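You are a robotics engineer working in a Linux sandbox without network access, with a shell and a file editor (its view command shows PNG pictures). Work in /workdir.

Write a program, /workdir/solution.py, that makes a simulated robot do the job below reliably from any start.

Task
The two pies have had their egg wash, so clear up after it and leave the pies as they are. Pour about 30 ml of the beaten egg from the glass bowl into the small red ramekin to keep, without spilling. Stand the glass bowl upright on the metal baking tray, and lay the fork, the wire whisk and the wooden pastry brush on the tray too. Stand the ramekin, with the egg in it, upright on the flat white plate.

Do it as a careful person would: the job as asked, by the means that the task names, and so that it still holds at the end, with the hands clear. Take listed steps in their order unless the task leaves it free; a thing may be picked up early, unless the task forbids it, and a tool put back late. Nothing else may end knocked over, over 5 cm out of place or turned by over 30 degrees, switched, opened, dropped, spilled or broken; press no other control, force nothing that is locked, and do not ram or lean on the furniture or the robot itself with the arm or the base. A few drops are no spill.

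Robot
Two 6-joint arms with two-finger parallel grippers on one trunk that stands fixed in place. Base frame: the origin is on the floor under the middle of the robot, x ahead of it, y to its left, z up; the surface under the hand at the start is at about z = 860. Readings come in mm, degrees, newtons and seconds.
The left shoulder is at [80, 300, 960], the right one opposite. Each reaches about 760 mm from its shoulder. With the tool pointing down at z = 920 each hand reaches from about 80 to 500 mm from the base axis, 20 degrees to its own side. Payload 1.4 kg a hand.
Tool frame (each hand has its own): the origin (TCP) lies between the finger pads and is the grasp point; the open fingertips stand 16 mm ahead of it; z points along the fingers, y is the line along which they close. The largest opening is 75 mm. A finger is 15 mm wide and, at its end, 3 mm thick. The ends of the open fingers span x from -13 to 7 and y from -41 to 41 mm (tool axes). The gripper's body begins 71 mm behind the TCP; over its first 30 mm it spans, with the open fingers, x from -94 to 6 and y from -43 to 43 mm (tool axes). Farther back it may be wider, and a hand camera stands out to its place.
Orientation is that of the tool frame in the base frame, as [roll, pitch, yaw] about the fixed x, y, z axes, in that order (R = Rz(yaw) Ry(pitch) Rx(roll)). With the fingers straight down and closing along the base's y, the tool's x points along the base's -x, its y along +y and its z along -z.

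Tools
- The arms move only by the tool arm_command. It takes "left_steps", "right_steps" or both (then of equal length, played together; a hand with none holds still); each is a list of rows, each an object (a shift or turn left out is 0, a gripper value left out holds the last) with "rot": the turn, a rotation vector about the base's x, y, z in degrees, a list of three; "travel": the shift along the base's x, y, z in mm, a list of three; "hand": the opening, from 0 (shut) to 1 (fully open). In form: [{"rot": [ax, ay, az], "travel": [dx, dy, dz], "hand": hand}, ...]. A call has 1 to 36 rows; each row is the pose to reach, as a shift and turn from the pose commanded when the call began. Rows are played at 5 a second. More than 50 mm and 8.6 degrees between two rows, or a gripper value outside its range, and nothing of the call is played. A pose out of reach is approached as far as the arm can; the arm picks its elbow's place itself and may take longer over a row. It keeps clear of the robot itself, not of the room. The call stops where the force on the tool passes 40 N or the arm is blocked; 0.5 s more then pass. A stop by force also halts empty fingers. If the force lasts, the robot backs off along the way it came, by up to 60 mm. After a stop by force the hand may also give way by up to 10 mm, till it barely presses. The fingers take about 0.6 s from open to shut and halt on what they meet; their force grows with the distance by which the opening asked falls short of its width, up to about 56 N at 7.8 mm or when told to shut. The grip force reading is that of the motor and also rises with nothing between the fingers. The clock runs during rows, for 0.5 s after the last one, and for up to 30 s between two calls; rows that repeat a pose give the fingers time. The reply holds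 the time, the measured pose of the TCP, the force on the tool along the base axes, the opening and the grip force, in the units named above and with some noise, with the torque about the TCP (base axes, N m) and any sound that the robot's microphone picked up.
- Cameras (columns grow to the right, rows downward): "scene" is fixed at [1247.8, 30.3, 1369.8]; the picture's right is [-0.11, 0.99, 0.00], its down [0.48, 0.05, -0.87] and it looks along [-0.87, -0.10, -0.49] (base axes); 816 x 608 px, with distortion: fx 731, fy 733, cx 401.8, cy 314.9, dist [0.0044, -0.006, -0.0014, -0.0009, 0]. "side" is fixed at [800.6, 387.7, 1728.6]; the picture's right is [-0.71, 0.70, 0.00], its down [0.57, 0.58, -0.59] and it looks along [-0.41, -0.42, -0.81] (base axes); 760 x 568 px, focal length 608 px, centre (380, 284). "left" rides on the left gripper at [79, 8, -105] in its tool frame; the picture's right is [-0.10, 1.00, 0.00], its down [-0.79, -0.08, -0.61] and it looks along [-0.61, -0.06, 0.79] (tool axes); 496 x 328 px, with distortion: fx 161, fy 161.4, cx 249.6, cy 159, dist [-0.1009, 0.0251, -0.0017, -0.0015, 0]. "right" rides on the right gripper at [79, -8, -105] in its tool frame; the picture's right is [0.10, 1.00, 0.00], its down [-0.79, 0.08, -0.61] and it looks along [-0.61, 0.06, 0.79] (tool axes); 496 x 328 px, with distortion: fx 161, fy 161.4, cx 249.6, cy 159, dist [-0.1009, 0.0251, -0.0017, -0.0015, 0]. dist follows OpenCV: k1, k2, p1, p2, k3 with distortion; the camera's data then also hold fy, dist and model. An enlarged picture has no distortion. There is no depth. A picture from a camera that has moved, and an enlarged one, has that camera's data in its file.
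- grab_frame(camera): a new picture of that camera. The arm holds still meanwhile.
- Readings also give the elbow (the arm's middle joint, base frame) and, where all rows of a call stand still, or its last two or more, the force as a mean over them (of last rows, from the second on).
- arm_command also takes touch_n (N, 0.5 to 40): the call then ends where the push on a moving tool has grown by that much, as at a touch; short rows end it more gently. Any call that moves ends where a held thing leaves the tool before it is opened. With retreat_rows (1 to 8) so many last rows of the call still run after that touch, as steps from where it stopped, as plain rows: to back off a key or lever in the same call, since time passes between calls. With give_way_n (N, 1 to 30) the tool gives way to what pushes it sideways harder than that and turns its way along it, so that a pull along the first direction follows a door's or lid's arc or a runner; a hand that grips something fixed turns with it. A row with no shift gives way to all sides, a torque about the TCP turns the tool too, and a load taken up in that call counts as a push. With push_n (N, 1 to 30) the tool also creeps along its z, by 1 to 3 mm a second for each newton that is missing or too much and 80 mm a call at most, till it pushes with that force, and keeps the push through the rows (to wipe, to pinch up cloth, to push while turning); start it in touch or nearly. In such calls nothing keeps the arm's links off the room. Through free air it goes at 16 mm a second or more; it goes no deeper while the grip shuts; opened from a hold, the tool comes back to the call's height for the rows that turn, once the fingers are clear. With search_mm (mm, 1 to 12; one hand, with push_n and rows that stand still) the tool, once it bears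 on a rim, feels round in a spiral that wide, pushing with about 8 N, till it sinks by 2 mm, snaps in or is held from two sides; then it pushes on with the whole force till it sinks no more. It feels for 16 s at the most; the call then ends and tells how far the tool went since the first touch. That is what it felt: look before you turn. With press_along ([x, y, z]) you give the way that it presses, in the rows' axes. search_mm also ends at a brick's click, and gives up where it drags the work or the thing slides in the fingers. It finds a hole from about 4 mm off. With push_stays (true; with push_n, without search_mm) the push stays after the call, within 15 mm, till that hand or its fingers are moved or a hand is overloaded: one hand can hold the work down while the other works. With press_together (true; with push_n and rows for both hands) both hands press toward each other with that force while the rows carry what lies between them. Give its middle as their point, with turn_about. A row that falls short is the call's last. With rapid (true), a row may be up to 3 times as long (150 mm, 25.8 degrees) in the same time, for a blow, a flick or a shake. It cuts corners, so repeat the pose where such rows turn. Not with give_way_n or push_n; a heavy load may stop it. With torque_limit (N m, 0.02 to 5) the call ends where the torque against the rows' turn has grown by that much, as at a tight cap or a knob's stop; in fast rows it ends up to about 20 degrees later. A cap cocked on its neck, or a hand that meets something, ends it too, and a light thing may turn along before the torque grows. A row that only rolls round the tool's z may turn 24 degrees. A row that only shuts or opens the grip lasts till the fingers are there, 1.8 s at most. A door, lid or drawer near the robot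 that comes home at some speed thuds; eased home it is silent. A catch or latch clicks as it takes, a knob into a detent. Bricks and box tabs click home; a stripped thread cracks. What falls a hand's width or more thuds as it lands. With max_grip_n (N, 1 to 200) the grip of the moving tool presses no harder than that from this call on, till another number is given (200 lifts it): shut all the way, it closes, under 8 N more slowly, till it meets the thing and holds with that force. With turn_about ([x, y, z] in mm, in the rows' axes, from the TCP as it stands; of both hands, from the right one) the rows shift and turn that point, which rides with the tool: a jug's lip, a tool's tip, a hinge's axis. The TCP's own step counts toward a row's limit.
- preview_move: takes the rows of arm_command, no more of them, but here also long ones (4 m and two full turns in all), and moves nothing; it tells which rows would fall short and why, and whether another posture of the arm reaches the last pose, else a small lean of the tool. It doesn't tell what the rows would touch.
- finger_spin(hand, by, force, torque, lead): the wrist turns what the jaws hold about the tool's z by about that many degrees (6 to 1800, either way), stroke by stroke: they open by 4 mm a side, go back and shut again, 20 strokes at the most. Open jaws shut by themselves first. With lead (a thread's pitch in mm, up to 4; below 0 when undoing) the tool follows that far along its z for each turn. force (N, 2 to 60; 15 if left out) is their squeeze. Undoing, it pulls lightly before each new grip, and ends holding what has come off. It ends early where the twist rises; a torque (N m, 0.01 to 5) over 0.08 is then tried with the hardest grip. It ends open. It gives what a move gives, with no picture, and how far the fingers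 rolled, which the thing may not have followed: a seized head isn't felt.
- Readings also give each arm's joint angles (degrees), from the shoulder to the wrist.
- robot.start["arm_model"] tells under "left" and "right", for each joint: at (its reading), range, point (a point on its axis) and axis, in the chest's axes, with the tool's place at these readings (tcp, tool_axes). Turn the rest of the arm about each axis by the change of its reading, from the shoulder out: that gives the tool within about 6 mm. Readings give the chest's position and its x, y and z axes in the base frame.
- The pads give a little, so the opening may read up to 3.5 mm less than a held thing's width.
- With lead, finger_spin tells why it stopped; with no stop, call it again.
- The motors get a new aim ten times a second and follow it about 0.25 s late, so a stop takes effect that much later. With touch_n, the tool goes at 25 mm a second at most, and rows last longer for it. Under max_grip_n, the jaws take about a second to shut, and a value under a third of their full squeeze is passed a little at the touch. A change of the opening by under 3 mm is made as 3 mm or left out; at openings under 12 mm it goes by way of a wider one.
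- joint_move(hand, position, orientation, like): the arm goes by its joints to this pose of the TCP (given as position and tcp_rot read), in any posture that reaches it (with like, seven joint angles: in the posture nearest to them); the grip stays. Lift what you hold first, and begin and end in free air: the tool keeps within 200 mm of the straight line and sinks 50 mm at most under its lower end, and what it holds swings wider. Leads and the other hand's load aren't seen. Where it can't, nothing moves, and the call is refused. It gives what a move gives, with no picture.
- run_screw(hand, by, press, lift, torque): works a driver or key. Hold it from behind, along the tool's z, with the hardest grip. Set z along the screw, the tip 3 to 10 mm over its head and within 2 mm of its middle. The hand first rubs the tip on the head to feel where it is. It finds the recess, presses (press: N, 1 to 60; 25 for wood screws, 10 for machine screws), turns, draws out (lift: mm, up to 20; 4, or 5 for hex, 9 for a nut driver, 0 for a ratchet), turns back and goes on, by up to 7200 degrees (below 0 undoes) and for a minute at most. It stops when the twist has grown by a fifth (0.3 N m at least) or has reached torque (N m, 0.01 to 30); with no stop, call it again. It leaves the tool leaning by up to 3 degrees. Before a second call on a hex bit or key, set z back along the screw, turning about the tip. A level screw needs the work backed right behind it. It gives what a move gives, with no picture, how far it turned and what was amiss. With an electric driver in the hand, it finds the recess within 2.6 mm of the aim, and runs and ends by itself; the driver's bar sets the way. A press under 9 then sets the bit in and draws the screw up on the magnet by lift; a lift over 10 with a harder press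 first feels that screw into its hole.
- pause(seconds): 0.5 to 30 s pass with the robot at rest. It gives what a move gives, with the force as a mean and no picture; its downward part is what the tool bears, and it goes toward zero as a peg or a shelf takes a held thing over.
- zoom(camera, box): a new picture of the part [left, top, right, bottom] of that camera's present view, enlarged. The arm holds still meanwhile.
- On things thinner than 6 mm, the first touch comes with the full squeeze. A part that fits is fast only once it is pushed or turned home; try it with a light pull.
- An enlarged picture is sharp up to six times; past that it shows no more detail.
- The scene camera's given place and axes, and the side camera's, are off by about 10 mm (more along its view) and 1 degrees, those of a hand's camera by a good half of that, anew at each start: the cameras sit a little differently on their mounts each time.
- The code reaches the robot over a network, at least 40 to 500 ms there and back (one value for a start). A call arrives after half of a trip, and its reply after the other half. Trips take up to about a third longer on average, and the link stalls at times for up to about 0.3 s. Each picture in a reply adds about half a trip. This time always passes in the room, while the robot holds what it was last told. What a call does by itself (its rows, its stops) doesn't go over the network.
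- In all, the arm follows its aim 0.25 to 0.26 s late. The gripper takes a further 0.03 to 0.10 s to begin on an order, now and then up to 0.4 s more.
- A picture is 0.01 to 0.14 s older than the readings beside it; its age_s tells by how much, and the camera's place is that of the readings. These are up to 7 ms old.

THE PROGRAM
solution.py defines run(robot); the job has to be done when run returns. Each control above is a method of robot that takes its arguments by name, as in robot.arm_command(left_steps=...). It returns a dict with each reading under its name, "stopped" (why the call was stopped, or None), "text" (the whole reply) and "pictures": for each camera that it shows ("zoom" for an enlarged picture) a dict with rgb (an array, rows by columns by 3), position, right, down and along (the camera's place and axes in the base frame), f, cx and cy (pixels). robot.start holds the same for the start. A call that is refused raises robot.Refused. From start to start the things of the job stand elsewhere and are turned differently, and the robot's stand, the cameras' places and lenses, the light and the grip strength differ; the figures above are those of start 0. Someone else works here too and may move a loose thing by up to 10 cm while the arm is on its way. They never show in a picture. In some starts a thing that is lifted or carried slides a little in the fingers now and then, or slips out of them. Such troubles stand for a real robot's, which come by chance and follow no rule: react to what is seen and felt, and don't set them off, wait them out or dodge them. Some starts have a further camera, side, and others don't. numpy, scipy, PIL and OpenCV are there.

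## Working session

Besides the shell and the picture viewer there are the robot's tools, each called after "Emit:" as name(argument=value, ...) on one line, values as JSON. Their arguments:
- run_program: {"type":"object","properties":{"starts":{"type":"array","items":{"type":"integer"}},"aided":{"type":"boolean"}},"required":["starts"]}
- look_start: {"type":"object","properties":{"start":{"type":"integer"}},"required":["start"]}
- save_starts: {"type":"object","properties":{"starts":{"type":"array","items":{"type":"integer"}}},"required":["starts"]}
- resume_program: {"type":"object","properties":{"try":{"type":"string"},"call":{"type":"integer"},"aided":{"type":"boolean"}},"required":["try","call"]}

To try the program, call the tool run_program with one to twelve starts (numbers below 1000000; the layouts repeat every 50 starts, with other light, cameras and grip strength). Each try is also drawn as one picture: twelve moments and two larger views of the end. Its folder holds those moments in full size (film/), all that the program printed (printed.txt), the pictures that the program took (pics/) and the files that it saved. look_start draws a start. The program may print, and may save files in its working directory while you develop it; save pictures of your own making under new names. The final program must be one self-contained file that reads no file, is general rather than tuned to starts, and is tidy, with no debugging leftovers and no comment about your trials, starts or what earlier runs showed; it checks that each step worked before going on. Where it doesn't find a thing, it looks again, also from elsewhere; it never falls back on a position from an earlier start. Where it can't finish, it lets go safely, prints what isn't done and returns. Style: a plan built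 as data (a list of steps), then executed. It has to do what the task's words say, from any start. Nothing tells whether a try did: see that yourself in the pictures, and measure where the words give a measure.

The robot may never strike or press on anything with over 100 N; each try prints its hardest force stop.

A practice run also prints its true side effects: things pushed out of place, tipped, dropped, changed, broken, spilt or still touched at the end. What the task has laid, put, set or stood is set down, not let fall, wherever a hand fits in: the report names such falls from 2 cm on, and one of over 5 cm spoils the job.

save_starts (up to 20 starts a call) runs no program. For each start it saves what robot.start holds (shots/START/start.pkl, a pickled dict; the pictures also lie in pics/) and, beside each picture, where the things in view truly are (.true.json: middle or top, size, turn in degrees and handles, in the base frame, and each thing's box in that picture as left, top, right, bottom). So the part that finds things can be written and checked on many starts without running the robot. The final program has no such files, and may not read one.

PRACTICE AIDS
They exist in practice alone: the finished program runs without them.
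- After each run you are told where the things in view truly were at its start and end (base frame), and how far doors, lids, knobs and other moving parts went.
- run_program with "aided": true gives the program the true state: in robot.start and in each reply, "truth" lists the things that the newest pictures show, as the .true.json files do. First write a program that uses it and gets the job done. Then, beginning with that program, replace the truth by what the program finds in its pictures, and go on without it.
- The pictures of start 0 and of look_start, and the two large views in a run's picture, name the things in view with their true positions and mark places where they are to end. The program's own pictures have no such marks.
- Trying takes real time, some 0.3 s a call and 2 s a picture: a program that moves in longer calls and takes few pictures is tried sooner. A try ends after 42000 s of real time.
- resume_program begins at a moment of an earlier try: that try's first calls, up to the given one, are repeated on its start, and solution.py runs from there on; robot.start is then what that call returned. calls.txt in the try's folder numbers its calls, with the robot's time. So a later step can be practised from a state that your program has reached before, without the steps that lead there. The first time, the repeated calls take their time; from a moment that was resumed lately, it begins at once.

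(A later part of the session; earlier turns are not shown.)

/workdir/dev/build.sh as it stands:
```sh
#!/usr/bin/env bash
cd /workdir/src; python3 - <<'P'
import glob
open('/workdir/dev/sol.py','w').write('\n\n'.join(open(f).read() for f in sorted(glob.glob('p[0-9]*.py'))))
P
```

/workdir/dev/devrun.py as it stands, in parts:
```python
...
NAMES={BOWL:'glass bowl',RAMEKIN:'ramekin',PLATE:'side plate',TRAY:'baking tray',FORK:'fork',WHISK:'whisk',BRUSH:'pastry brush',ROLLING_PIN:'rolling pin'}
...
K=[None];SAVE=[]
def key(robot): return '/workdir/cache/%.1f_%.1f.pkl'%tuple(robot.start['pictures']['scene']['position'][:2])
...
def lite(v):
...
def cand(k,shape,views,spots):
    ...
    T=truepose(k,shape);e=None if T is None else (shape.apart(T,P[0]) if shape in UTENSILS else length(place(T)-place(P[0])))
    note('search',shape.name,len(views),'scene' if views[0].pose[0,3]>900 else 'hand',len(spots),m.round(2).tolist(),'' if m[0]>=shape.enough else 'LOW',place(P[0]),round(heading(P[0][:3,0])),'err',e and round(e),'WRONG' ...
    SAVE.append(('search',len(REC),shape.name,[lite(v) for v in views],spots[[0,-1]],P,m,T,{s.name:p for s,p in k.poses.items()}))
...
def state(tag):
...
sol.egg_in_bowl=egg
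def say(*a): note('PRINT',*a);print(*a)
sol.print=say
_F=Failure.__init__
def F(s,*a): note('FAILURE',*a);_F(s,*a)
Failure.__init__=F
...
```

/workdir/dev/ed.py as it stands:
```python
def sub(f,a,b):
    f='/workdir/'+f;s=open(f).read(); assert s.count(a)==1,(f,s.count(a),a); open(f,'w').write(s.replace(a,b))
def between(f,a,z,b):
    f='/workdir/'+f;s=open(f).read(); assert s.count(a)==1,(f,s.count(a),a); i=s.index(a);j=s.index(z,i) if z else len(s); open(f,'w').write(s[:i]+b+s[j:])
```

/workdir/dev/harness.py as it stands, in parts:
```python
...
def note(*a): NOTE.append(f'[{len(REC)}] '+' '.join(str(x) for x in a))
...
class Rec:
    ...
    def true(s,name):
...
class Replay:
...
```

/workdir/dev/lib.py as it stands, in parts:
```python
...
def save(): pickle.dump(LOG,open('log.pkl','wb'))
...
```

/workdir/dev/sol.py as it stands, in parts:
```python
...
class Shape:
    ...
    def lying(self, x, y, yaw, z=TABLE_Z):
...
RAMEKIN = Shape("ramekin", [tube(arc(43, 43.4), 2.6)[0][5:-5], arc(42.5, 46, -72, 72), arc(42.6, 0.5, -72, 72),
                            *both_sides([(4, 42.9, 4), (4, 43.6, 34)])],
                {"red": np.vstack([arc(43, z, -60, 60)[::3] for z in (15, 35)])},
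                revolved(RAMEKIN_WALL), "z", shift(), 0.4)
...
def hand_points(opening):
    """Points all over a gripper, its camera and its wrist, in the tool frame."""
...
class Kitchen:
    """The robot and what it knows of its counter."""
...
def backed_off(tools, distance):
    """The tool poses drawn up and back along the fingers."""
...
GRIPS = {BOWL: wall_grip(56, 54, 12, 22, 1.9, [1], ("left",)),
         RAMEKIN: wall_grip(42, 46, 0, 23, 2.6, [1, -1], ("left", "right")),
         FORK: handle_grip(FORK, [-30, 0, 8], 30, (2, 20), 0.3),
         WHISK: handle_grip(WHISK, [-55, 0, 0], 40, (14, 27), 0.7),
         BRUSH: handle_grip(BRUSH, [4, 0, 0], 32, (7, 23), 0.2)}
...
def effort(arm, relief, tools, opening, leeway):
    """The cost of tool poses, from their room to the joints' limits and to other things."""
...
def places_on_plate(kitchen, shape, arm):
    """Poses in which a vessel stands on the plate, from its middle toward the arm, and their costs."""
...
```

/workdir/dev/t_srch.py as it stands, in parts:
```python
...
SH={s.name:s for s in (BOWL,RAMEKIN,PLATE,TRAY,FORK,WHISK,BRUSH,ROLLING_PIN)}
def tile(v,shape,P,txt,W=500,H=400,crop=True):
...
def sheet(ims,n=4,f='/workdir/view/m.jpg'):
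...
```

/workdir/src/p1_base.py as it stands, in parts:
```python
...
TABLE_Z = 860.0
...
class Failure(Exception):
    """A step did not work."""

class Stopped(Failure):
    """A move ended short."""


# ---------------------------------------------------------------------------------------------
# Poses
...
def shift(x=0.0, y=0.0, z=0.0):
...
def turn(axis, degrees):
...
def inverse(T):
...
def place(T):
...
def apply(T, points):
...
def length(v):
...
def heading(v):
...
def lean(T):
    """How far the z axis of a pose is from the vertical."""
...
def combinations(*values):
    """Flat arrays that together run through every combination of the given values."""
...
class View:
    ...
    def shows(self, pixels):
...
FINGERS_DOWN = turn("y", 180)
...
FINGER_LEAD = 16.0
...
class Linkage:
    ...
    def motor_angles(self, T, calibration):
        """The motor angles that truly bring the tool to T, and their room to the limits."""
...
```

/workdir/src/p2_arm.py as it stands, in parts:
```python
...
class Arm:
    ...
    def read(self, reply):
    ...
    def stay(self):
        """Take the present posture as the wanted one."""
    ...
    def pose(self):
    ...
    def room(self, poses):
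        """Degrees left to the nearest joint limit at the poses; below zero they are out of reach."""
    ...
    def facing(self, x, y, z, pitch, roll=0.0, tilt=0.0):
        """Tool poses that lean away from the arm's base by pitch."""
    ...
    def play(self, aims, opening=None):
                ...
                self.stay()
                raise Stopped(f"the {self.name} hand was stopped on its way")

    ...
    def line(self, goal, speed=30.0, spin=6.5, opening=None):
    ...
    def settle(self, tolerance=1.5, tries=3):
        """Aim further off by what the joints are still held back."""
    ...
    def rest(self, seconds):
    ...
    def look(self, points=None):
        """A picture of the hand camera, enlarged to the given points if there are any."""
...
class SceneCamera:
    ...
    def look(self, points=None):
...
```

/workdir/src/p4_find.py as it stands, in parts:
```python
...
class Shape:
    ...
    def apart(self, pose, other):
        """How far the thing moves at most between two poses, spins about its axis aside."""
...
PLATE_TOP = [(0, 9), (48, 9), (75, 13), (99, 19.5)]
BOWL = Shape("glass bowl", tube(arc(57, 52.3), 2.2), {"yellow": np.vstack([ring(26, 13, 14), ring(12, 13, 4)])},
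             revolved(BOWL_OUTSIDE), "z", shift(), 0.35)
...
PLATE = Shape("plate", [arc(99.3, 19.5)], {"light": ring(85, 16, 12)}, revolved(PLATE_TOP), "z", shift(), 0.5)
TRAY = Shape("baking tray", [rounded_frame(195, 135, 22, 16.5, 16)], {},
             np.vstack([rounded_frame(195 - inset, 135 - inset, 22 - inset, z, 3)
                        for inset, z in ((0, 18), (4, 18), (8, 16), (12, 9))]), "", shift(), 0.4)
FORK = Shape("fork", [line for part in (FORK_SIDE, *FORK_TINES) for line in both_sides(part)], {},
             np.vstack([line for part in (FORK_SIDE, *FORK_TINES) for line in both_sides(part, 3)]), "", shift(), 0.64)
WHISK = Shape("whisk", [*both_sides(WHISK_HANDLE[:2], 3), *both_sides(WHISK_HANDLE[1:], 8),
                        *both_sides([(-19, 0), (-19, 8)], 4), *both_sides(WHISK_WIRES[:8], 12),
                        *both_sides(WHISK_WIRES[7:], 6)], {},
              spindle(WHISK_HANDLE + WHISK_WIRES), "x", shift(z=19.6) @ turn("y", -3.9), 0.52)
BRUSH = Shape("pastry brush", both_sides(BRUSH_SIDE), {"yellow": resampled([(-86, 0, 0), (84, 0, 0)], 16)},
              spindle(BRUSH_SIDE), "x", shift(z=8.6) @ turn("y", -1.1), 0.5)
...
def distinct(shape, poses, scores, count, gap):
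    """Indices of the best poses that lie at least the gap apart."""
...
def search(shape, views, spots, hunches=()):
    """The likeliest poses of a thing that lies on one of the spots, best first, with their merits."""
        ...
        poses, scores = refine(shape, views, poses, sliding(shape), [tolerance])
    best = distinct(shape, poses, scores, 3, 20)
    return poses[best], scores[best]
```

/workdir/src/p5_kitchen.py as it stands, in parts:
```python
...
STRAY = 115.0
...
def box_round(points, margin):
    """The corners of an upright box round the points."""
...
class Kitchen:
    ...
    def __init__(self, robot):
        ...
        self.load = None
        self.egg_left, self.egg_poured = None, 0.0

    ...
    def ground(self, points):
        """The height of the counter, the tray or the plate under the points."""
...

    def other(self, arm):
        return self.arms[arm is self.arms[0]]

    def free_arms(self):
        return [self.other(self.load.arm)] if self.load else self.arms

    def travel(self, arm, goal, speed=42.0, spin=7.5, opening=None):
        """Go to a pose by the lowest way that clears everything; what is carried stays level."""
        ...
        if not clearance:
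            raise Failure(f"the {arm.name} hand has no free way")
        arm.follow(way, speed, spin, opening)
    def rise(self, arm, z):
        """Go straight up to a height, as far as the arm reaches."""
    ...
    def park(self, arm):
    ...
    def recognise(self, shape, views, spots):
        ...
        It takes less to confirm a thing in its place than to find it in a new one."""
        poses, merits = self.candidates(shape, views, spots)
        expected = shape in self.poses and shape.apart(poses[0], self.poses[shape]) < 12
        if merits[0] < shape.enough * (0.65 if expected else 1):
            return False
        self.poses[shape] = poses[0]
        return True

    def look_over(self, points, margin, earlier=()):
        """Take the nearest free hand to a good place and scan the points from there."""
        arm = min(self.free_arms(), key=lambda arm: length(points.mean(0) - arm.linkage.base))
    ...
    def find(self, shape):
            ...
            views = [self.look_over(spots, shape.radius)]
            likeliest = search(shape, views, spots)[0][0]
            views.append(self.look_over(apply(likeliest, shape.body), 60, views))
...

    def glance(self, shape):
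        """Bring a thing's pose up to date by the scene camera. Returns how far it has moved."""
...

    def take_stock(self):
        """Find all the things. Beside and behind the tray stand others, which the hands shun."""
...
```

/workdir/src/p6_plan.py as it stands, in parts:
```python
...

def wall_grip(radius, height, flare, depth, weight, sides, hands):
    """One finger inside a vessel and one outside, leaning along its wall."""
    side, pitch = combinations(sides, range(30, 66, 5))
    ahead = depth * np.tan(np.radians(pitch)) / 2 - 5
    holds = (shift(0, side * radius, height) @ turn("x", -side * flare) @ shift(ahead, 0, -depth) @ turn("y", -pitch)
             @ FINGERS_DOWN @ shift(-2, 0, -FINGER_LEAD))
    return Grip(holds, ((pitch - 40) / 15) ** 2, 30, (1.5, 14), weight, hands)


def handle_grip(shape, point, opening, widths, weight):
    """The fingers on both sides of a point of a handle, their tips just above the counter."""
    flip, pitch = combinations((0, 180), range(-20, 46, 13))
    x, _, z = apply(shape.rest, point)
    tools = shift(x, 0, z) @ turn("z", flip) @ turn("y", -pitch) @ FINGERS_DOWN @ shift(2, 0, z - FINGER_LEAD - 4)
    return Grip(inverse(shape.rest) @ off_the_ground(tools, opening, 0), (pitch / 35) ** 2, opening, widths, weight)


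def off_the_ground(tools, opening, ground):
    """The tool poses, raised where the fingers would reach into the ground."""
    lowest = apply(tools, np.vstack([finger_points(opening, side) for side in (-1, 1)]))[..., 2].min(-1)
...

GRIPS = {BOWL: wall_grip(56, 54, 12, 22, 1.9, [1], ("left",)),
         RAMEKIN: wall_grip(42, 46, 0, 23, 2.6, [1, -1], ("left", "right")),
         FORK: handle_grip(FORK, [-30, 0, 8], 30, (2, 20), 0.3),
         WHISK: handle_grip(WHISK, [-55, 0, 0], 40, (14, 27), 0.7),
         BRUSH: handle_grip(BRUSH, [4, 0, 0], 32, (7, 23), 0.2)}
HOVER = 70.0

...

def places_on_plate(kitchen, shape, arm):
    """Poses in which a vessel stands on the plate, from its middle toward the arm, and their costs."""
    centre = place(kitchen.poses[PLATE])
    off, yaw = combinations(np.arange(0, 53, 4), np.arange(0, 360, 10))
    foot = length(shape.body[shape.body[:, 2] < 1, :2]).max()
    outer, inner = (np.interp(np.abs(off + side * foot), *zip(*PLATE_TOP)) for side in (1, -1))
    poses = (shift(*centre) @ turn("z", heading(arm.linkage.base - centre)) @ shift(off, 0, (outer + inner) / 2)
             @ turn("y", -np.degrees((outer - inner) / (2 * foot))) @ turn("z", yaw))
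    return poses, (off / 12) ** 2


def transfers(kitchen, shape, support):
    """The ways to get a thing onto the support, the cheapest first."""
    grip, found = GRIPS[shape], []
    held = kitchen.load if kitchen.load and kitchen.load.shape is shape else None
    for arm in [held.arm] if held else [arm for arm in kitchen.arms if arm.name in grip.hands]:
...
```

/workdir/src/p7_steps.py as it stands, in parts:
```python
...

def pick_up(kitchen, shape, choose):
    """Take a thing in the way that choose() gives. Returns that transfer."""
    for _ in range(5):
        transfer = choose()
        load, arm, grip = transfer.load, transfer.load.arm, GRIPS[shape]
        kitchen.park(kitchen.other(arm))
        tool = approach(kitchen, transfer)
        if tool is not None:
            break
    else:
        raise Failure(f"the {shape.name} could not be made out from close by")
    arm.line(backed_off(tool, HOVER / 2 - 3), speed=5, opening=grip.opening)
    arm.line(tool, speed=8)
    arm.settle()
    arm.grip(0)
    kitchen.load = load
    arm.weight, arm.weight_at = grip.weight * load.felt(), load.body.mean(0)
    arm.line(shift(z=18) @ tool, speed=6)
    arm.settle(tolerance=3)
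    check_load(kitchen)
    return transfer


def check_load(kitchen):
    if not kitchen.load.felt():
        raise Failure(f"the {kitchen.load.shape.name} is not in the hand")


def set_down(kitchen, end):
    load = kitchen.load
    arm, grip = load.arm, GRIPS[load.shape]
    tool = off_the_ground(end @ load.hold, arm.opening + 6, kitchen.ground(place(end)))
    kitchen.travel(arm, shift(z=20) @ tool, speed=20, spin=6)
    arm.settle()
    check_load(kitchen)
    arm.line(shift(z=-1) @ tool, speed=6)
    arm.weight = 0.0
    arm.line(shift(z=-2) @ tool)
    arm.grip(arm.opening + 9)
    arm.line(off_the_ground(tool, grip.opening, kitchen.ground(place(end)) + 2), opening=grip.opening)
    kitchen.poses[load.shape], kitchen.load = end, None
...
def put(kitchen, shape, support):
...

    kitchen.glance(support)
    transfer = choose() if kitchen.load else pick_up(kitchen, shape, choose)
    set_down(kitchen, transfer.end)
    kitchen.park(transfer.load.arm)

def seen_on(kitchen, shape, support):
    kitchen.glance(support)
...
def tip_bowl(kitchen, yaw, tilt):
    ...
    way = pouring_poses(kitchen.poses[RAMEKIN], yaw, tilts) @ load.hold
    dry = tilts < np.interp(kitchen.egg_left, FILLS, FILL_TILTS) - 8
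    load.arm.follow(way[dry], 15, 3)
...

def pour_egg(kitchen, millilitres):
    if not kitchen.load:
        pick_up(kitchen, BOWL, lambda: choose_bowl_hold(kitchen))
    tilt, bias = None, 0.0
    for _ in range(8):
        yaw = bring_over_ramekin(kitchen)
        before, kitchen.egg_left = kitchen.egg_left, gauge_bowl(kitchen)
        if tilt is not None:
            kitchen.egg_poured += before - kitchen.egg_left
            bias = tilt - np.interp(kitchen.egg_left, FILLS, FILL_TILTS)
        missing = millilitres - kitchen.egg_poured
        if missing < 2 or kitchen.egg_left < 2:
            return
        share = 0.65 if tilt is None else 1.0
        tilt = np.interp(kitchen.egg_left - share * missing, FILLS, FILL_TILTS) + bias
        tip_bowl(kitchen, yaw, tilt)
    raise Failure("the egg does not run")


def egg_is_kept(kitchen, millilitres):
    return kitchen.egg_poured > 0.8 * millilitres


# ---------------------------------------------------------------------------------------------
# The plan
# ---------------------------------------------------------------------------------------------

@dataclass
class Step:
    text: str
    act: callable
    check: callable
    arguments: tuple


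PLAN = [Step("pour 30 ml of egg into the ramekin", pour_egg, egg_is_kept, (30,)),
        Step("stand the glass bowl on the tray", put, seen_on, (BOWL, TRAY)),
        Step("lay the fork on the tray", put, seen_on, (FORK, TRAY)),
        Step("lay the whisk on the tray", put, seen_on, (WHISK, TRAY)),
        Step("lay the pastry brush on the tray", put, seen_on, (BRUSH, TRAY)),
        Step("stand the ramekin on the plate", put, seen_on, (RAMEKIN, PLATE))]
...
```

View /workdir/view/m.jpg

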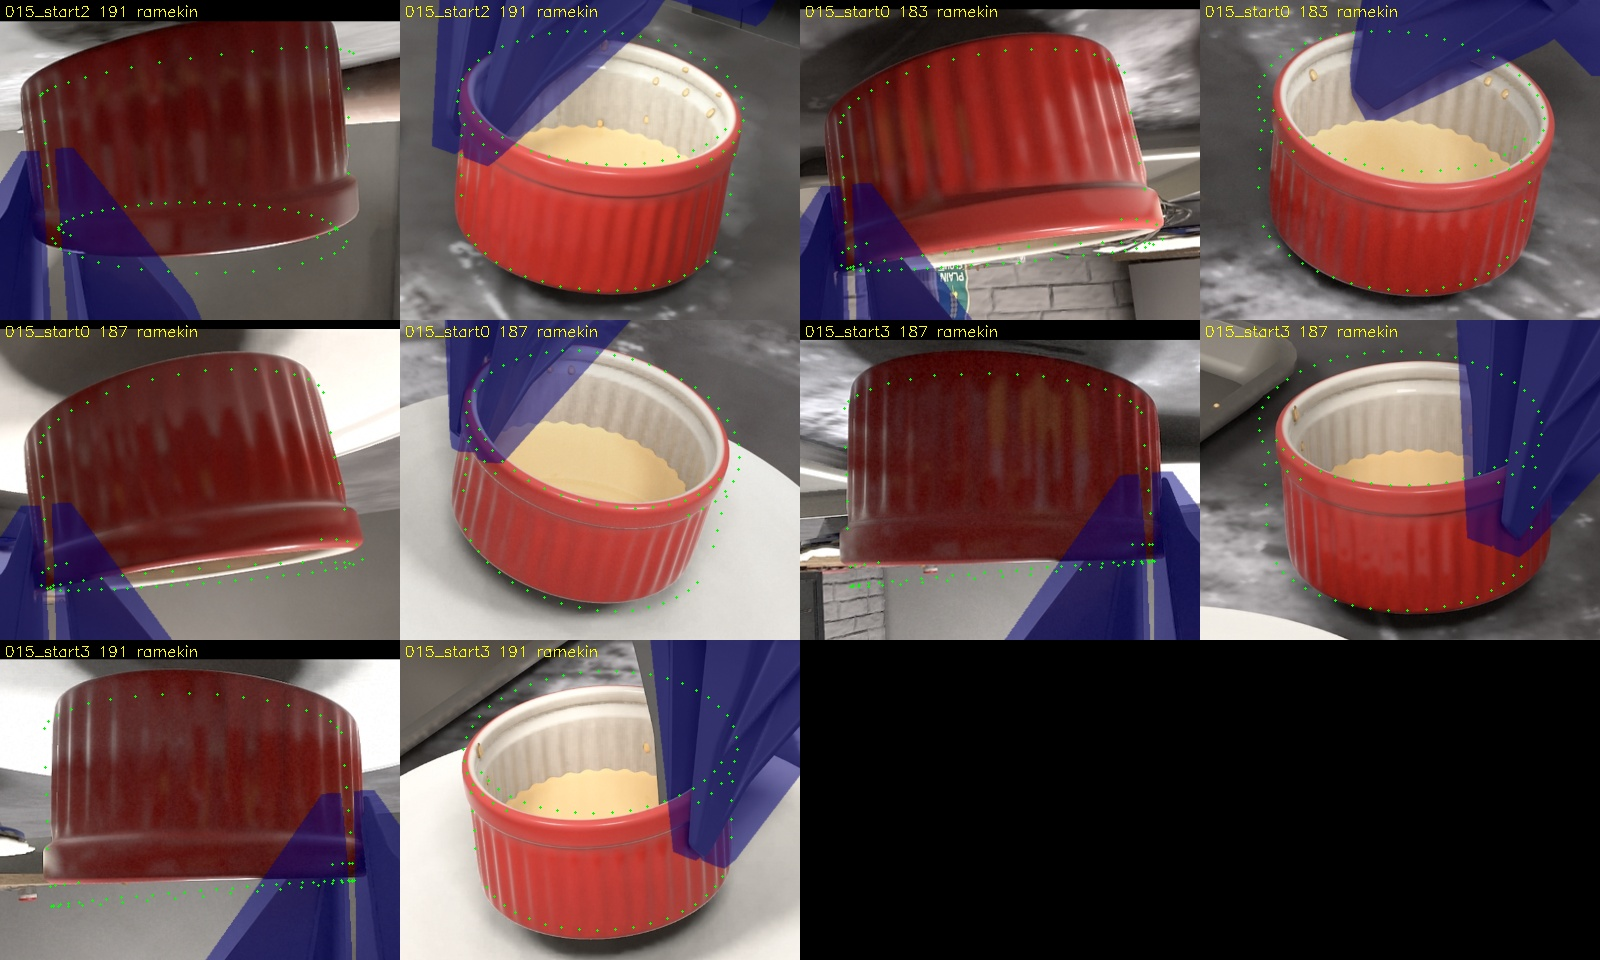

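```bash
cd /workdir && cat > dev/t_plan.py <<'P'
import sys,pickle; sys.path.insert(0,'/workdir/dev')
from t_srch import *; from harness import *
import devrun
def kitchen_at(run,call):
    r=Replay('/workdir/runs/'+run);k=Kitchen(r)
    c=pickle.load(open(devrun.key(r),'rb'));k.scene.lens.pose=c[2]
    for a,x in zip(k.arms,c):
        a.calibration=x
        for n,kw,rep in r.rec[:call]:
            if n=='arm_command': a.read(rep);a.stay()
    s=[s for s in pickle.load(open('/workdir/runs/'+run+'/save.pkl','rb')) if s[0]=='search' and s[1]<=call][-1]
    k.poses={SH[n]:p for n,p in s[8].items()}
    return k
if __name__=='__main__':
    k=kitchen_at(sys.argv[1],int(sys.argv[2]));arm=k.arms[0];g=GRIPS[RAMEKIN]
    for s,p in k.poses.items(): print(s.name,place(p))
    relief=k.relief(arm,RAMEKIN);ends,ec=places_on_plate(k,RAMEKIN,arm)
    starts=k.poses[RAMEKIN]@turn('z',np.arange(0,360,10))
    for h,hc in zip(g.holds,g.costs):
        e=effort(arm,relief,ends@h,30,40);i=(e+ec).argmin()
        print(round(180-lean(h)),np.sign(h[1,3]),'start %.1f end %.1f off %.0f'%(effort(arm,relief,starts@h,30,70).min(),e[i],12*ec[i]**.5),'cam low',apply(h,hand_points(30))[:,2].min().round(),'room',arm.room(ends[i]@h).round())
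P
python3 dev/t_plan.py 015_start2 169
```

```text
baking tray [ 633.1 -146.6  860. ]
plate [761.5 162.9 860. ]
ramekin [517.5 137.4 860. ]
rolling pin [737.5 314.8 881. ]
glass bowl [576. -35. 864.]
pastry brush [ 563.6 -217.1  872.6]
whisk [ 689.2 -160.1  883.6]
fork [ 619.5 -202.7  864. ]
30 1.0 start 0.0 end inf off 0 cam low 21.0 room -144.0
35 1.0 start 0.0 end inf off 0 cam low 21.0 room -155.0
40 1.0 start 0.0 end inf off 0 cam low 20.0 room -165.0
45 1.0 start 0.0 end inf off 0 cam low 20.0 room -174.0
50 1.0 start 0.0 end inf off 0 cam low 20.0 room -183.0
55 1.0 start 0.0 end inf off 0 cam low 8.0 room -191.0
60 1.0 start 60.0 end 2.5 off 12 cam low -5.0 room 6.0
65 1.0 start 60.0 end 0.5 off 28 cam low -18.0 room 16.0
30 -1.0 start 0.0 end inf off 0 cam low 21.0 room -144.0
35 -1.0 start 0.0 end inf off 0 cam low 21.0 room -155.0
40 -1.0 start 0.0 end inf off 0 cam low 20.0 room -165.0
45 -1.0 start 0.0 end inf off 0 cam low 20.0 room -174.0
50 -1.0 start 0.0 end inf off 0 cam low 20.0 room -183.0
55 -1.0 start 0.0 end inf off 0 cam low 8.0 room -191.0
60 -1.0 start 60.0 end 2.5 off 12 cam low -5.0 room 6.0
65 -1.0 start 60.0 end 0.5 off 28 cam low -18.0 room 16.0
```

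```bash
cd /workdir && cat > dev/t_x.py <<'P'
from t_plan import *
k=kitchen_at('015_start2',169);arm=k.arms[0];print(arm.linkage.limits.T,arm.linkage.base)
print('dist',list(range(540,741,20)))
for lean_ in range(20,66,5):
    d=np.arange(540,741,20.)
    T=arm.facing(80+d,300+0*d,893+0*d,lean_+0*d)
    print(lean_,arm.room(T).round(), arm.linkage.motor_angles(T,arm.calibration)[0][max((arm.room(T)>0).sum()-1,0)].round())
import json,glob
P=[]
for i in range(50):
    f=glob.glob(f'/workdir/shots/{i}/**/*scene*.true.json',recursive=True)
    if f:
        j=json.load(open(f[0]));j=j if isinstance(j,list) else j.get('things',j)
        P.append([round(float(np.hypot(t['centre'][0]-80,t['centre'][1]-300))) for t in j if 'plate' in t['name']][0])
print(sorted(P))
P
cd dev && python3 t_x.py
```

```text
[[-148.  -88.    2.  -88.    2. -118.]
 [ 173.  118.  175.   88.  178.  118.]] [ 60. 300. 960.]
dist [540, 560, 580, 600, 620, 640, 660, 680, 700, 720, 740]
20 [ -7. -15. -23. -31. -39. -48. -57. -67. -77. -87. -97.] [-0. 71. 14. 78. 89.  0.]
25 [  5.  -6. -14. -22. -30. -38. -47. -57. -66. -76. -86.] [-0. 62. 32. 65. 89.  0.]
30 [ 15.   7.  -5. -13. -21. -29. -38. -46. -56. -65. -75.] [-0. 61. 35. 57. 89.  0.]
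35 [ 21.  16.   8.  -4. -12. -20. -28. -37. -46. -55. -64.] [-0. 61. 37. 50. 89.  0.]
40 [ 26.  22.  16.   9.  -4. -11. -19. -27. -36. -45. -54.] [-0. 61. 39. 43. 89.  0.]
45 [ 31.  27.  22.  17.   9.  -4. -11. -19. -27. -36. -45.] [-0. 61. 41. 36. 89.  0.]
50 [ 34.  31.  27.  22.  17.  10.  -4. -11. -19. -27. -36.] [-0. 63. 41. 29. 89.  0.]
55 [ 38.  34.  31.  27.  22.  17.   9.  -4. -11. -19. -28.] [-0. 65. 40. 23. 89.  0.]
60 [ 41.  37.  34.  30.  26.  22.  16.   8.  -4. -12. -20.] [-0. 68. 38. 17. 89.  0.]
65 [ 43.  40.  37.  33.  30.  26.  21.  15.   6.  -6. -14.] [-0. 72. 33. 13. 89.  0.]
[626, 626, 626, 636, 636, 636, 636, 636, 636, 636, 636, 636, 636, 636, 636, 636, 636, 636, 636, 636, 636, 636, 636, 636, 636, 636, 636, 636, 636, 636, 676, 676, 676, 676, 676, 684, 684, 684, 684, 684, 684, 684, 684, 696, 696, 759]
```

```bash
cd /workdir && cat > dev/t_x.py <<'P'
from t_plan import *
k=kitchen_at('015_start2',169);arm=k.arms[0];g=GRIPS[RAMEKIN]
ends,ec=places_on_plate(k,RAMEKIN,arm)
print(len(ends),place(ends[-1]))
for i in (4,5,6):
    T=ends@g.holds[i];r=arm.room(T).reshape(-1,36);print(r.max(1).round(),place(T[-36+r[-1].argmax()]))
    print(arm.room(backed_off(T,40)).reshape(-1,36).max(1).round())
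P
cd dev && python3 t_x.py; grep -n "off, yaw" sol.py ../src/*
```

```text
504 [710.5 172.9 873.4]
[-14. -13. -11. -10. -10.  -9.  -8.  -7.  -7.  -6.  -6.  -6.  -6.  -6.] [705.5 213.3 909.8]
[-12. -11.  -9.  -9.  -8.  -7.  -7.  -6.  -6.  -5.  -5.  -5.  -6.  -6.]
[-7. -6. -4. -4. -4. -4. -4. -0.  2.  4.  4.  4.  4.  4.] [707.1 213.5 908.6]
[-4. -4. -4. -2.  1.  3.  4.  6.  7.  7.  7.  7.  7.  7.]
[-4.  2.  5.  6.  8.  9. 10. 11. 12. 12. 12. 13. 13. 13.] [709.5 214.  907.3]
[ 7.  9. 11. 11. 12. 13. 14. 14. 15. 15. 15. 15. 15. 15.]
sol.py:1288:    off, yaw = combinations(np.arange(0, 53, 4), np.arange(0, 360, 10))
../src/p6_plan.py:117:    off, yaw = combinations(np.arange(0, 53, 4), np.arange(0, 360, 10))
```

```bash
cd /workdir && cat > dev/t_inhand.py <<'P'
import sys,pickle; sys.path.insert(0,'/workdir/dev')
from t_srch import *
ims=[]
name=sys.argv[1]
for run in sys.argv[2:]:
    S=[s for s in pickle.load(open('/workdir/runs/'+run+'/save.pkl','rb')) if s[0]=='inhand' and name in s[2]]
    for s in S[:2]:
        for v in s[3]: ims.append(tile(v,SH[s[2]],s[5],f'{run} {s[1]} {s[2]}',W=400,H=300))
sheet(ims)
P
python3 dev/t_inhand.py bowl 015_start2 015_start0 015_start5
```

```text
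(no output)
```

View /workdir/view/m.jpg

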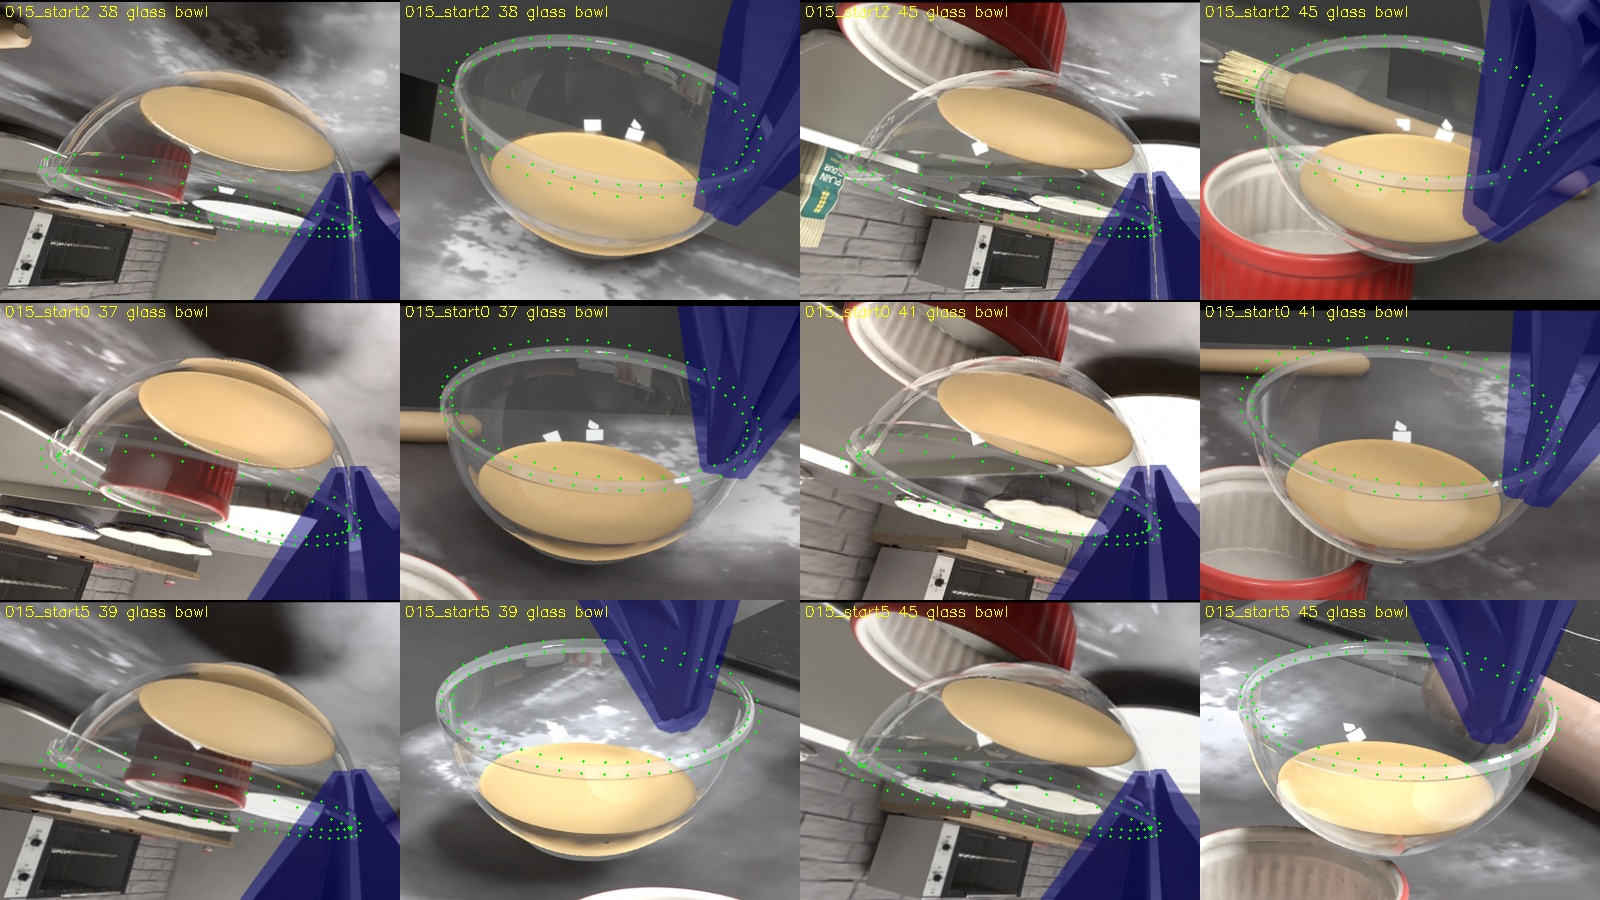

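```bash
cd /workdir && cp -r src src_bak15 && cat > /tmp/e.py <<'P'
import sys; sys.path.insert(0,'/workdir/dev')
from ed import *
f='src/p6_plan.py'
between(f,'def wall_grip','def off_the_ground','''def wall_grip(radius, height, flare, depth, weight, sides, hands):
    """One finger inside a vessel and one outside, leaning along its wall."""
    side, pitch = combinations(sides, range(25, 56, 5))
    ahead = depth * np.tan(np.radians(pitch)) / 2 - 5
    holds = (shift(0, side * radius, height) @ turn("x", -side * flare) @ shift(ahead, 0, -depth) @ turn("y", -pitch)
             @ FINGERS_DOWN @ shift(-2, 0, -FINGER_LEAD))
    return Grip(holds, ((pitch - 38) / 12) ** 2, 30, (1.5, 14), weight, hands)


def handle_grip(shape, points, opening, widths, weight):
    """The fingers on both sides of a handle, their tips just above the counter; if possible at the first point."""
    choice, flip, pitch = combinations(range(len(points)), (0, 180), range(-20, 46, 13))
    x, _, z = apply(shape.rest, points)[choice.astype(int)].T
    tools = shift(x, 0, z) @ turn("z", flip) @ turn("y", -pitch) @ FINGERS_DOWN @ shift(2, 0, z - FINGER_LEAD - 4)
    return Grip(inverse(shape.rest) @ off_the_ground(tools, opening, 0), (pitch / 35) ** 2 + 4 * choice, opening,
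                widths, weight)


''')
between(f,'GRIPS = {','HOVER =','''GRIPS = {BOWL: wall_grip(56, 54, 12, 22, 1.9, [1], ("left",)),
         RAMEKIN: wall_grip(42, 46, 0, 28, 2.6, [1, -1], ("left", "right")),
         FORK: handle_grip(FORK, [(-30, 0, 8), (-62, 0, 4), (8, 0, 10)], 30, (2, 22), 0.3),
         WHISK: handle_grip(WHISK, [(-55, 0, 0), (-90, 0, 0)], 40, (12, 27), 0.7),
         BRUSH: handle_grip(BRUSH, [(4, 0, 0), (-36, 0, 0), (40, 0, 0)], 32, (7, 24), 0.2)}
''')
between(f,'def places_on_plate','def transfers','''def places_on_plate(kitchen, shape, arm):
    """Poses in which a vessel touches down on the plate, and their costs.

    Where the middle is out of reach, it comes down nearer to the arm, its near edge first."""
    centre = place(kitchen.poses[PLATE])
    off, tilt, yaw = combinations(np.arange(0, 53, 4), np.arange(0, 16, 3), np.arange(0, 360, 10))
    foot = length(shape.body[shape.body[:, 2] < 1, :2]).max()
    edge = shift(off + foot, 0, np.interp(off + foot, *zip(*PLATE_TOP)))
    poses = (shift(*centre) @ turn("z", heading(arm.linkage.base - centre)) @ edge @ turn("y", tilt) @ shift(-foot)
             @ turn("z", yaw))
    return poses, (off / 12) ** 2 + (tilt / 5) ** 2


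''')
f='src/p5_kitchen.py'
sub(f,'self.egg_left, self.egg_poured = None, 0.0','self.fills = []')
sub(f,'likeliest = search(shape, views, spots)[0][0]','likeliest = self.candidates(shape, views, spots)[0][0]')
between(f,'        poses, merits = self.candidates(shape, views, spots)','    def look_over','''        poses, merits = self.candidates(shape, views, spots)
        expected = np.array([shape in self.poses and shape.apart(pose, self.poses[shape]) < 12 for pose in poses])
        best = (merits + 0.08 * expected).argmax()
        if merits[best] < shape.enough * (0.65 if expected[best] else 1):
            return False
        self.poses[shape] = poses[best]
        return True

''')
sub('src/p4_find.py','best = distinct(shape, poses, scores, 3, 20)','best = distinct(shape, poses, scores, len(poses), 12)')
f='src/p7_steps.py'
between(f,'def pick_up','def seen_on','''def pick_up(kitchen, shape, choose):
    """Take a thing in the way that choose() gives. Returns that transfer."""
    for _ in range(4):
        transfer = choose()
        load, arm, grip = transfer.load, transfer.load.arm, GRIPS[shape]
        kitchen.park(kitchen.other(arm))
        tool = approach(kitchen, transfer)
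        if tool is not None:
            break
    else:
        raise Failure(f"the {shape.name} could not be made out from close by")
    arm.line(backed_off(tool, HOVER / 2 - 3), speed=5, opening=grip.opening)
    arm.line(tool, speed=8)
    arm.settle()
    kitchen.poses[shape], kitchen.load = tool @ inverse(load.hold), load
    arm.grip(0)
    arm.weight, arm.weight_at = grip.weight * load.felt(), load.body.mean(0)
    arm.line(shift(z=18) @ tool, speed=6)
    arm.settle(tolerance=3)
    check_load(kitchen)
    return transfer


def check_load(kitchen):
    if not kitchen.load.felt():
        raise Failure(f"the {kitchen.load.shape.name} is not in the hand")


def release_pose(kitchen, end):
    """Where the tool is when the load has come down at its end pose."""
    load = kitchen.load
    return off_the_ground(end @ load.hold, load.arm.opening + 6, kitchen.ground(place(end)))


def carry_to(kitchen, end):
    """Bring the load just over its end pose."""
    kitchen.travel(kitchen.load.arm, shift(z=20) @ release_pose(kitchen, end), speed=20, spin=6)
    kitchen.load.arm.settle()
    check_load(kitchen)


def set_down(kitchen, end):
    load, tool = kitchen.load, release_pose(kitchen, end)
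    arm, grip = load.arm, GRIPS[load.shape]
    arm.line(shift(z=-1) @ tool, speed=6)
    arm.weight = 0.0
    arm.line(shift(z=-2) @ tool)
    arm.grip(arm.opening + 9)
    kitchen.poses[load.shape], kitchen.load = end, None
    arm.line(off_the_ground(tool, grip.opening, kitchen.ground(place(end)) + 2), opening=grip.opening)
    arm.line(backed_off(tool, HOVER), speed=12)


def put_back(kitchen):
    """Set the load down where it was taken from."""
    start = kitchen.poses[kitchen.load.shape]
    carry_to(kitchen, start)
    set_down(kitchen, start)


def has_moved(kitchen, support):
    """Whether the support was shifted since it was last seen. If so, what was on it is looked up too."""
    riders = [shape for shape in GRIPS if shape in kitchen.poses and is_on(kitchen, shape, support)
              and not kitchen.holds(shape)]
    moved = kitchen.glance(support) > 8
    for shape in riders if moved else ():
        kitchen.glance(shape)
    return moved


def put(kitchen, shape, support):
    def choose():
        return choose_transfer(kitchen, shape, support)

    has_moved(kitchen, support)
    transfer = choose() if kitchen.load else pick_up(kitchen, shape, choose)
    carry_to(kitchen, transfer.end)
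    if has_moved(kitchen, support):
        raise Failure(f"the {support.name} has been moved")
    set_down(kitchen, transfer.end)
    kitchen.park(transfer.load.arm)


''')
sub(f,'''    kitchen.glance(support)
    kitchen.glance(shape)
    return is_on''','''    has_moved(kitchen, support)
    kitchen.glance(shape)
    return is_on''')
sub('src/p5_kitchen.py','''    def free_arms(self):''','''    def holds(self, shape):
        return self.load is not None and self.load.shape is shape

    def free_arms(self):''')
sub('src/p6_plan.py','kitchen.load if kitchen.load and kitchen.load.shape is shape else None','kitchen.load if kitchen.holds(shape) else None')
sub(f,'np.interp(kitchen.egg_left, FILLS, FILL_TILTS) - 8','np.interp(kitchen.fills[-1], FILLS, FILL_TILTS) - 8')
between(f,'def pour_egg',None,'''def pour_egg(kitchen, millilitres):
    """Pour in portions, gauging what is left in the bowl after each."""
    if not kitchen.load:
        pick_up(kitchen, BOWL, lambda: choose_bowl_hold(kitchen))
    fills, tilt = kitchen.fills, None
    for _ in range(8):
        yaw = bring_over_ramekin(kitchen)
        fills.append(gauge_bowl(kitchen))
        missing = millilitres - (fills[0] - fills[-1])
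        if missing < 2 or fills[-1] < 2:
            return
        if tilt is None:
            tilt = np.interp(fills[-1] - 0.65 * missing, FILLS, FILL_TILTS)
        else:
            tilt += np.interp(fills[-1] - missing, FILLS, FILL_TILTS) - np.interp(fills[-1], FILLS, FILL_TILTS)
        tip_bowl(kitchen, yaw, tilt)
    raise Failure("the egg does not run")


def egg_is_kept(kitchen, millilitres):
    return kitchen.fills[0] - kitchen.fills[-1] > 0.8 * millilitres


# ---------------------------------------------------------------------------------------------
# The plan
# ---------------------------------------------------------------------------------------------

@dataclass
class Step:
    text: str
    act: callable
    check: callable
    arguments: tuple
    vital: bool = False     # whether the later steps make no sense without it


PLAN = [Step("pour 30 ml of egg into the ramekin", pour_egg, egg_is_kept, (30,), vital=True),
        Step("stand the glass bowl on the tray", put, seen_on, (BOWL, TRAY)),
        Step("lay the fork on the tray", put, seen_on, (FORK, TRAY)),
        Step("lay the whisk on the tray", put, seen_on, (WHISK, TRAY)),
        Step("lay the pastry brush on the tray", put, seen_on, (BRUSH, TRAY)),
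        Step("stand the ramekin on the plate", put, seen_on, (RAMEKIN, PLATE))]
ATTEMPTS = 5


def recover(kitchen):
    """After a mishap, bring the hands into free air and look for what has left the fingers."""
    load = kitchen.load
    if load:
        load.arm.rest(1)
    if load and load.felt():
        level = kitchen.laid(load.shape, load.pose)
        load.arm.line(shift(z=max(load.pose[2, 3] - level[2, 3] + 5, 20)) @ level @ load.hold, speed=8, spin=3)
        return
    if load:
        kitchen.poses[load.shape], kitchen.load, load.arm.weight = kitchen.laid(load.shape, load.pose), None, 0.0
        load.arm.grip(load.arm.opening + 12)
    for arm in kitchen.arms:
        kitchen.rise(arm, TABLE_Z + 110)
        kitchen.park(arm)
    if load:
        kitchen.find(load.shape)


def succeeds(kitchen, action, *arguments):
    """Do something. Returns False if it says so itself or fails."""
    try:
        return action(kitchen, *arguments) in (None, True)
    except (Failure, kitchen.robot.Refused) as failure:
        print(f"Trouble: {failure}.")
        return False


def achieve(kitchen, step):
    """Work on a step until its check confirms it. Returns whether it did."""
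    for _ in range(ATTEMPTS):
        if succeeds(kitchen, step.act, *step.arguments) and succeeds(kitchen, step.check, *step.arguments):
            return True
        succeeds(kitchen, recover)
    return False


def let_go(kitchen):
    """Leave nothing in the hands, and take them out of the way."""
    for _ in range(2):
        if kitchen.load and not succeeds(kitchen, put_back):
            succeeds(kitchen, recover)
    for arm in kitchen.free_arms():
        succeeds(kitchen, Kitchen.park, arm)


def run(robot):
    kitchen, done = Kitchen(robot), []
    if succeeds(kitchen, Kitchen.calibrate) and succeeds(kitchen, Kitchen.take_stock):
        for step in PLAN:
            if achieve(kitchen, step):
                done.append(step)
                continue
            let_go(kitchen)
            if step.vital or kitchen.load:
                break
        else:
            done = [step for step in done if succeeds(kitchen, step.check, *step.arguments) or achieve(kitchen, step)]
    let_go(kitchen)
    for step in PLAN:
        if step not in done:
            print(f"Not done: {step.text}.")
''')
sub('src/p1_base.py','''class Stopped(Failure):
    """A move ended short."""


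''','')
sub('src/p2_arm.py','raise Stopped(','raise Failure(')
P
python3 /tmp/e.py && bash dev/build.sh && cat > dev/exp_all.py <<'P'
from devrun import *
_cl=sol.check_load
def cl(k):
    l=k.load;b=box_round(apply(l.pose,l.shape.body),25)
    SAVE.append(('inhand',len(REC),l.shape.name,[lite(l.arm.look(apply(l.pose,l.shape.body*1.3))),lite(k.scene.look(b))],l.arm.pose,l.pose[None],[0],k.robot.true(NAMES[l.shape]),GAUGE.copy()));state('check');return _cl(k)
sol.check_load=cl
_tip=sol.tip_bowl
def tip(k,yaw,t): note('tip',round(yaw),round(t,1),np.array(k.fills));return _tip(k,yaw,t)
sol.tip_bowl=tip
def main(robot):
    sol.run(robot);k=K[0];note('POURED',np.array(k.fills),k.fills and round(k.fills[0]-k.fills[-1],1),'clock',[x[2]['clock'] for x in REC if 'clock' in x[2]][-1])
P
sed -i "s/def say(\*a): note('PRINT',\*a);print(\*a)/def say(*a): note('PRINT',*a)/; s/m.round(2).tolist()/m[:3].round(2).tolist()/; s/def F(s,\*a): note('FAILURE',\*a);_F(s,\*a)/def F(s,*a): _F(s,*a)/" dev/devrun.py
cat > dev/t_x.py <<'P'
from t_plan import *
import time
k=kitchen_at('015_start2',169)
for d in (-70,-50,-20,0,60):
    P=k.poses[PLATE];k.poses[PLATE]=shift(d)@P
    t=time.time();r=choose_transfer(k,RAMEKIN,PLATE);print(d,round(r.cost,1),'lean',round(180-lean(r.load.hold)),'tilt',round(lean(r.end)),'off',round(length((place(r.end)-place(k.poses[PLATE]))[:2])),'room',round(r.load.arm.room(r.end@r.load.hold)),'%.1fs'%(time.time()-t));k.poses[PLATE]=P
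k=kitchen_at('015_start2',95);t=time.time();r=choose_transfer(k,FORK,TRAY);print(r.cost,time.time()-t)
P
cd dev && python3 t_x.py
```

```text
-70 1.2 lean 45 tilt 3 off 0 room 15 0.5s
-50 1.9 lean 50 tilt 3 off 0 room 14 0.4s
-20 3.4 lean 55 tilt 3 off 4 room 11 0.4s
0 5.3 lean 55 tilt 6 off 8 room 9 0.4s
60 22.8 lean 55 tilt 12 off 45 room 7 0.3s
0.8359183673469387 3.891906499862671
```

```bash
cd /workdir && cat > /tmp/e.py <<'P'
import sys; sys.path.insert(0,'/workdir/dev')
from ed import *
f='src/p5_kitchen.py'
sub(f,'''    def other(self, arm):''','''    def laid(self, shape, pose):
        """The pose in which a thing would lie on what is under it."""
        return shape.lying(*place(pose)[:2], heading(pose[:3, 0]), self.ground(place(pose)))

    def other(self, arm):''')
between(f,'    def glance','    def take_stock','''    def spot(self, shape):
        """Look for a thing with the scene camera, round where it was last seen. Returns whether it shows."""
        body = apply(self.poses[shape], shape.body)
        return any(self.recognise(shape, [self.scene.look(box_round(body, reach))], self.spots_near(shape, reach))
                   for reach in (20, STRAY))

    def glance(self, shape):
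        """Bring a thing's pose up to date, by the scene camera if it can. Returns how far it has moved."""
        before = self.poses[shape]
        if not self.spot(shape):
            self.find(shape)
        return shape.apart(self.poses[shape], before)

''')
f='src/p7_steps.py'
between(f,'def recover','def succeeds','''def recover(kitchen):
    """After a mishap, bring the hands into free air and see where the things are now."""
    load = kitchen.load
    if load:
        load.arm.rest(1)
        level = kitchen.laid(load.shape, load.pose)
        if not load.felt():
            kitchen.poses[load.shape], kitchen.load, load.arm.weight = level, None, 0.0
            load.arm.grip(load.arm.opening + 12)
        elif load.shape is BOWL:
            load.arm.line(shift(z=load.pose[2, 3] - level[2, 3] + 10) @ level @ load.hold, speed=8, spin=3)
    for arm in kitchen.free_arms():
        kitchen.rise(arm, TABLE_Z + 110)
        kitchen.park(arm)
    unseen = [shape for shape in (TRAY, PLATE, *GRIPS) if not kitchen.holds(shape) and not kitchen.spot(shape)]
    if load and load.shape in unseen:
        kitchen.find(load.shape)


''')
P
python3 /tmp/e.py && bash dev/build.sh && python3 -c "import sys; sys.path.insert(0,'dev'); import exp_all"
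```

```text
(no output)
```

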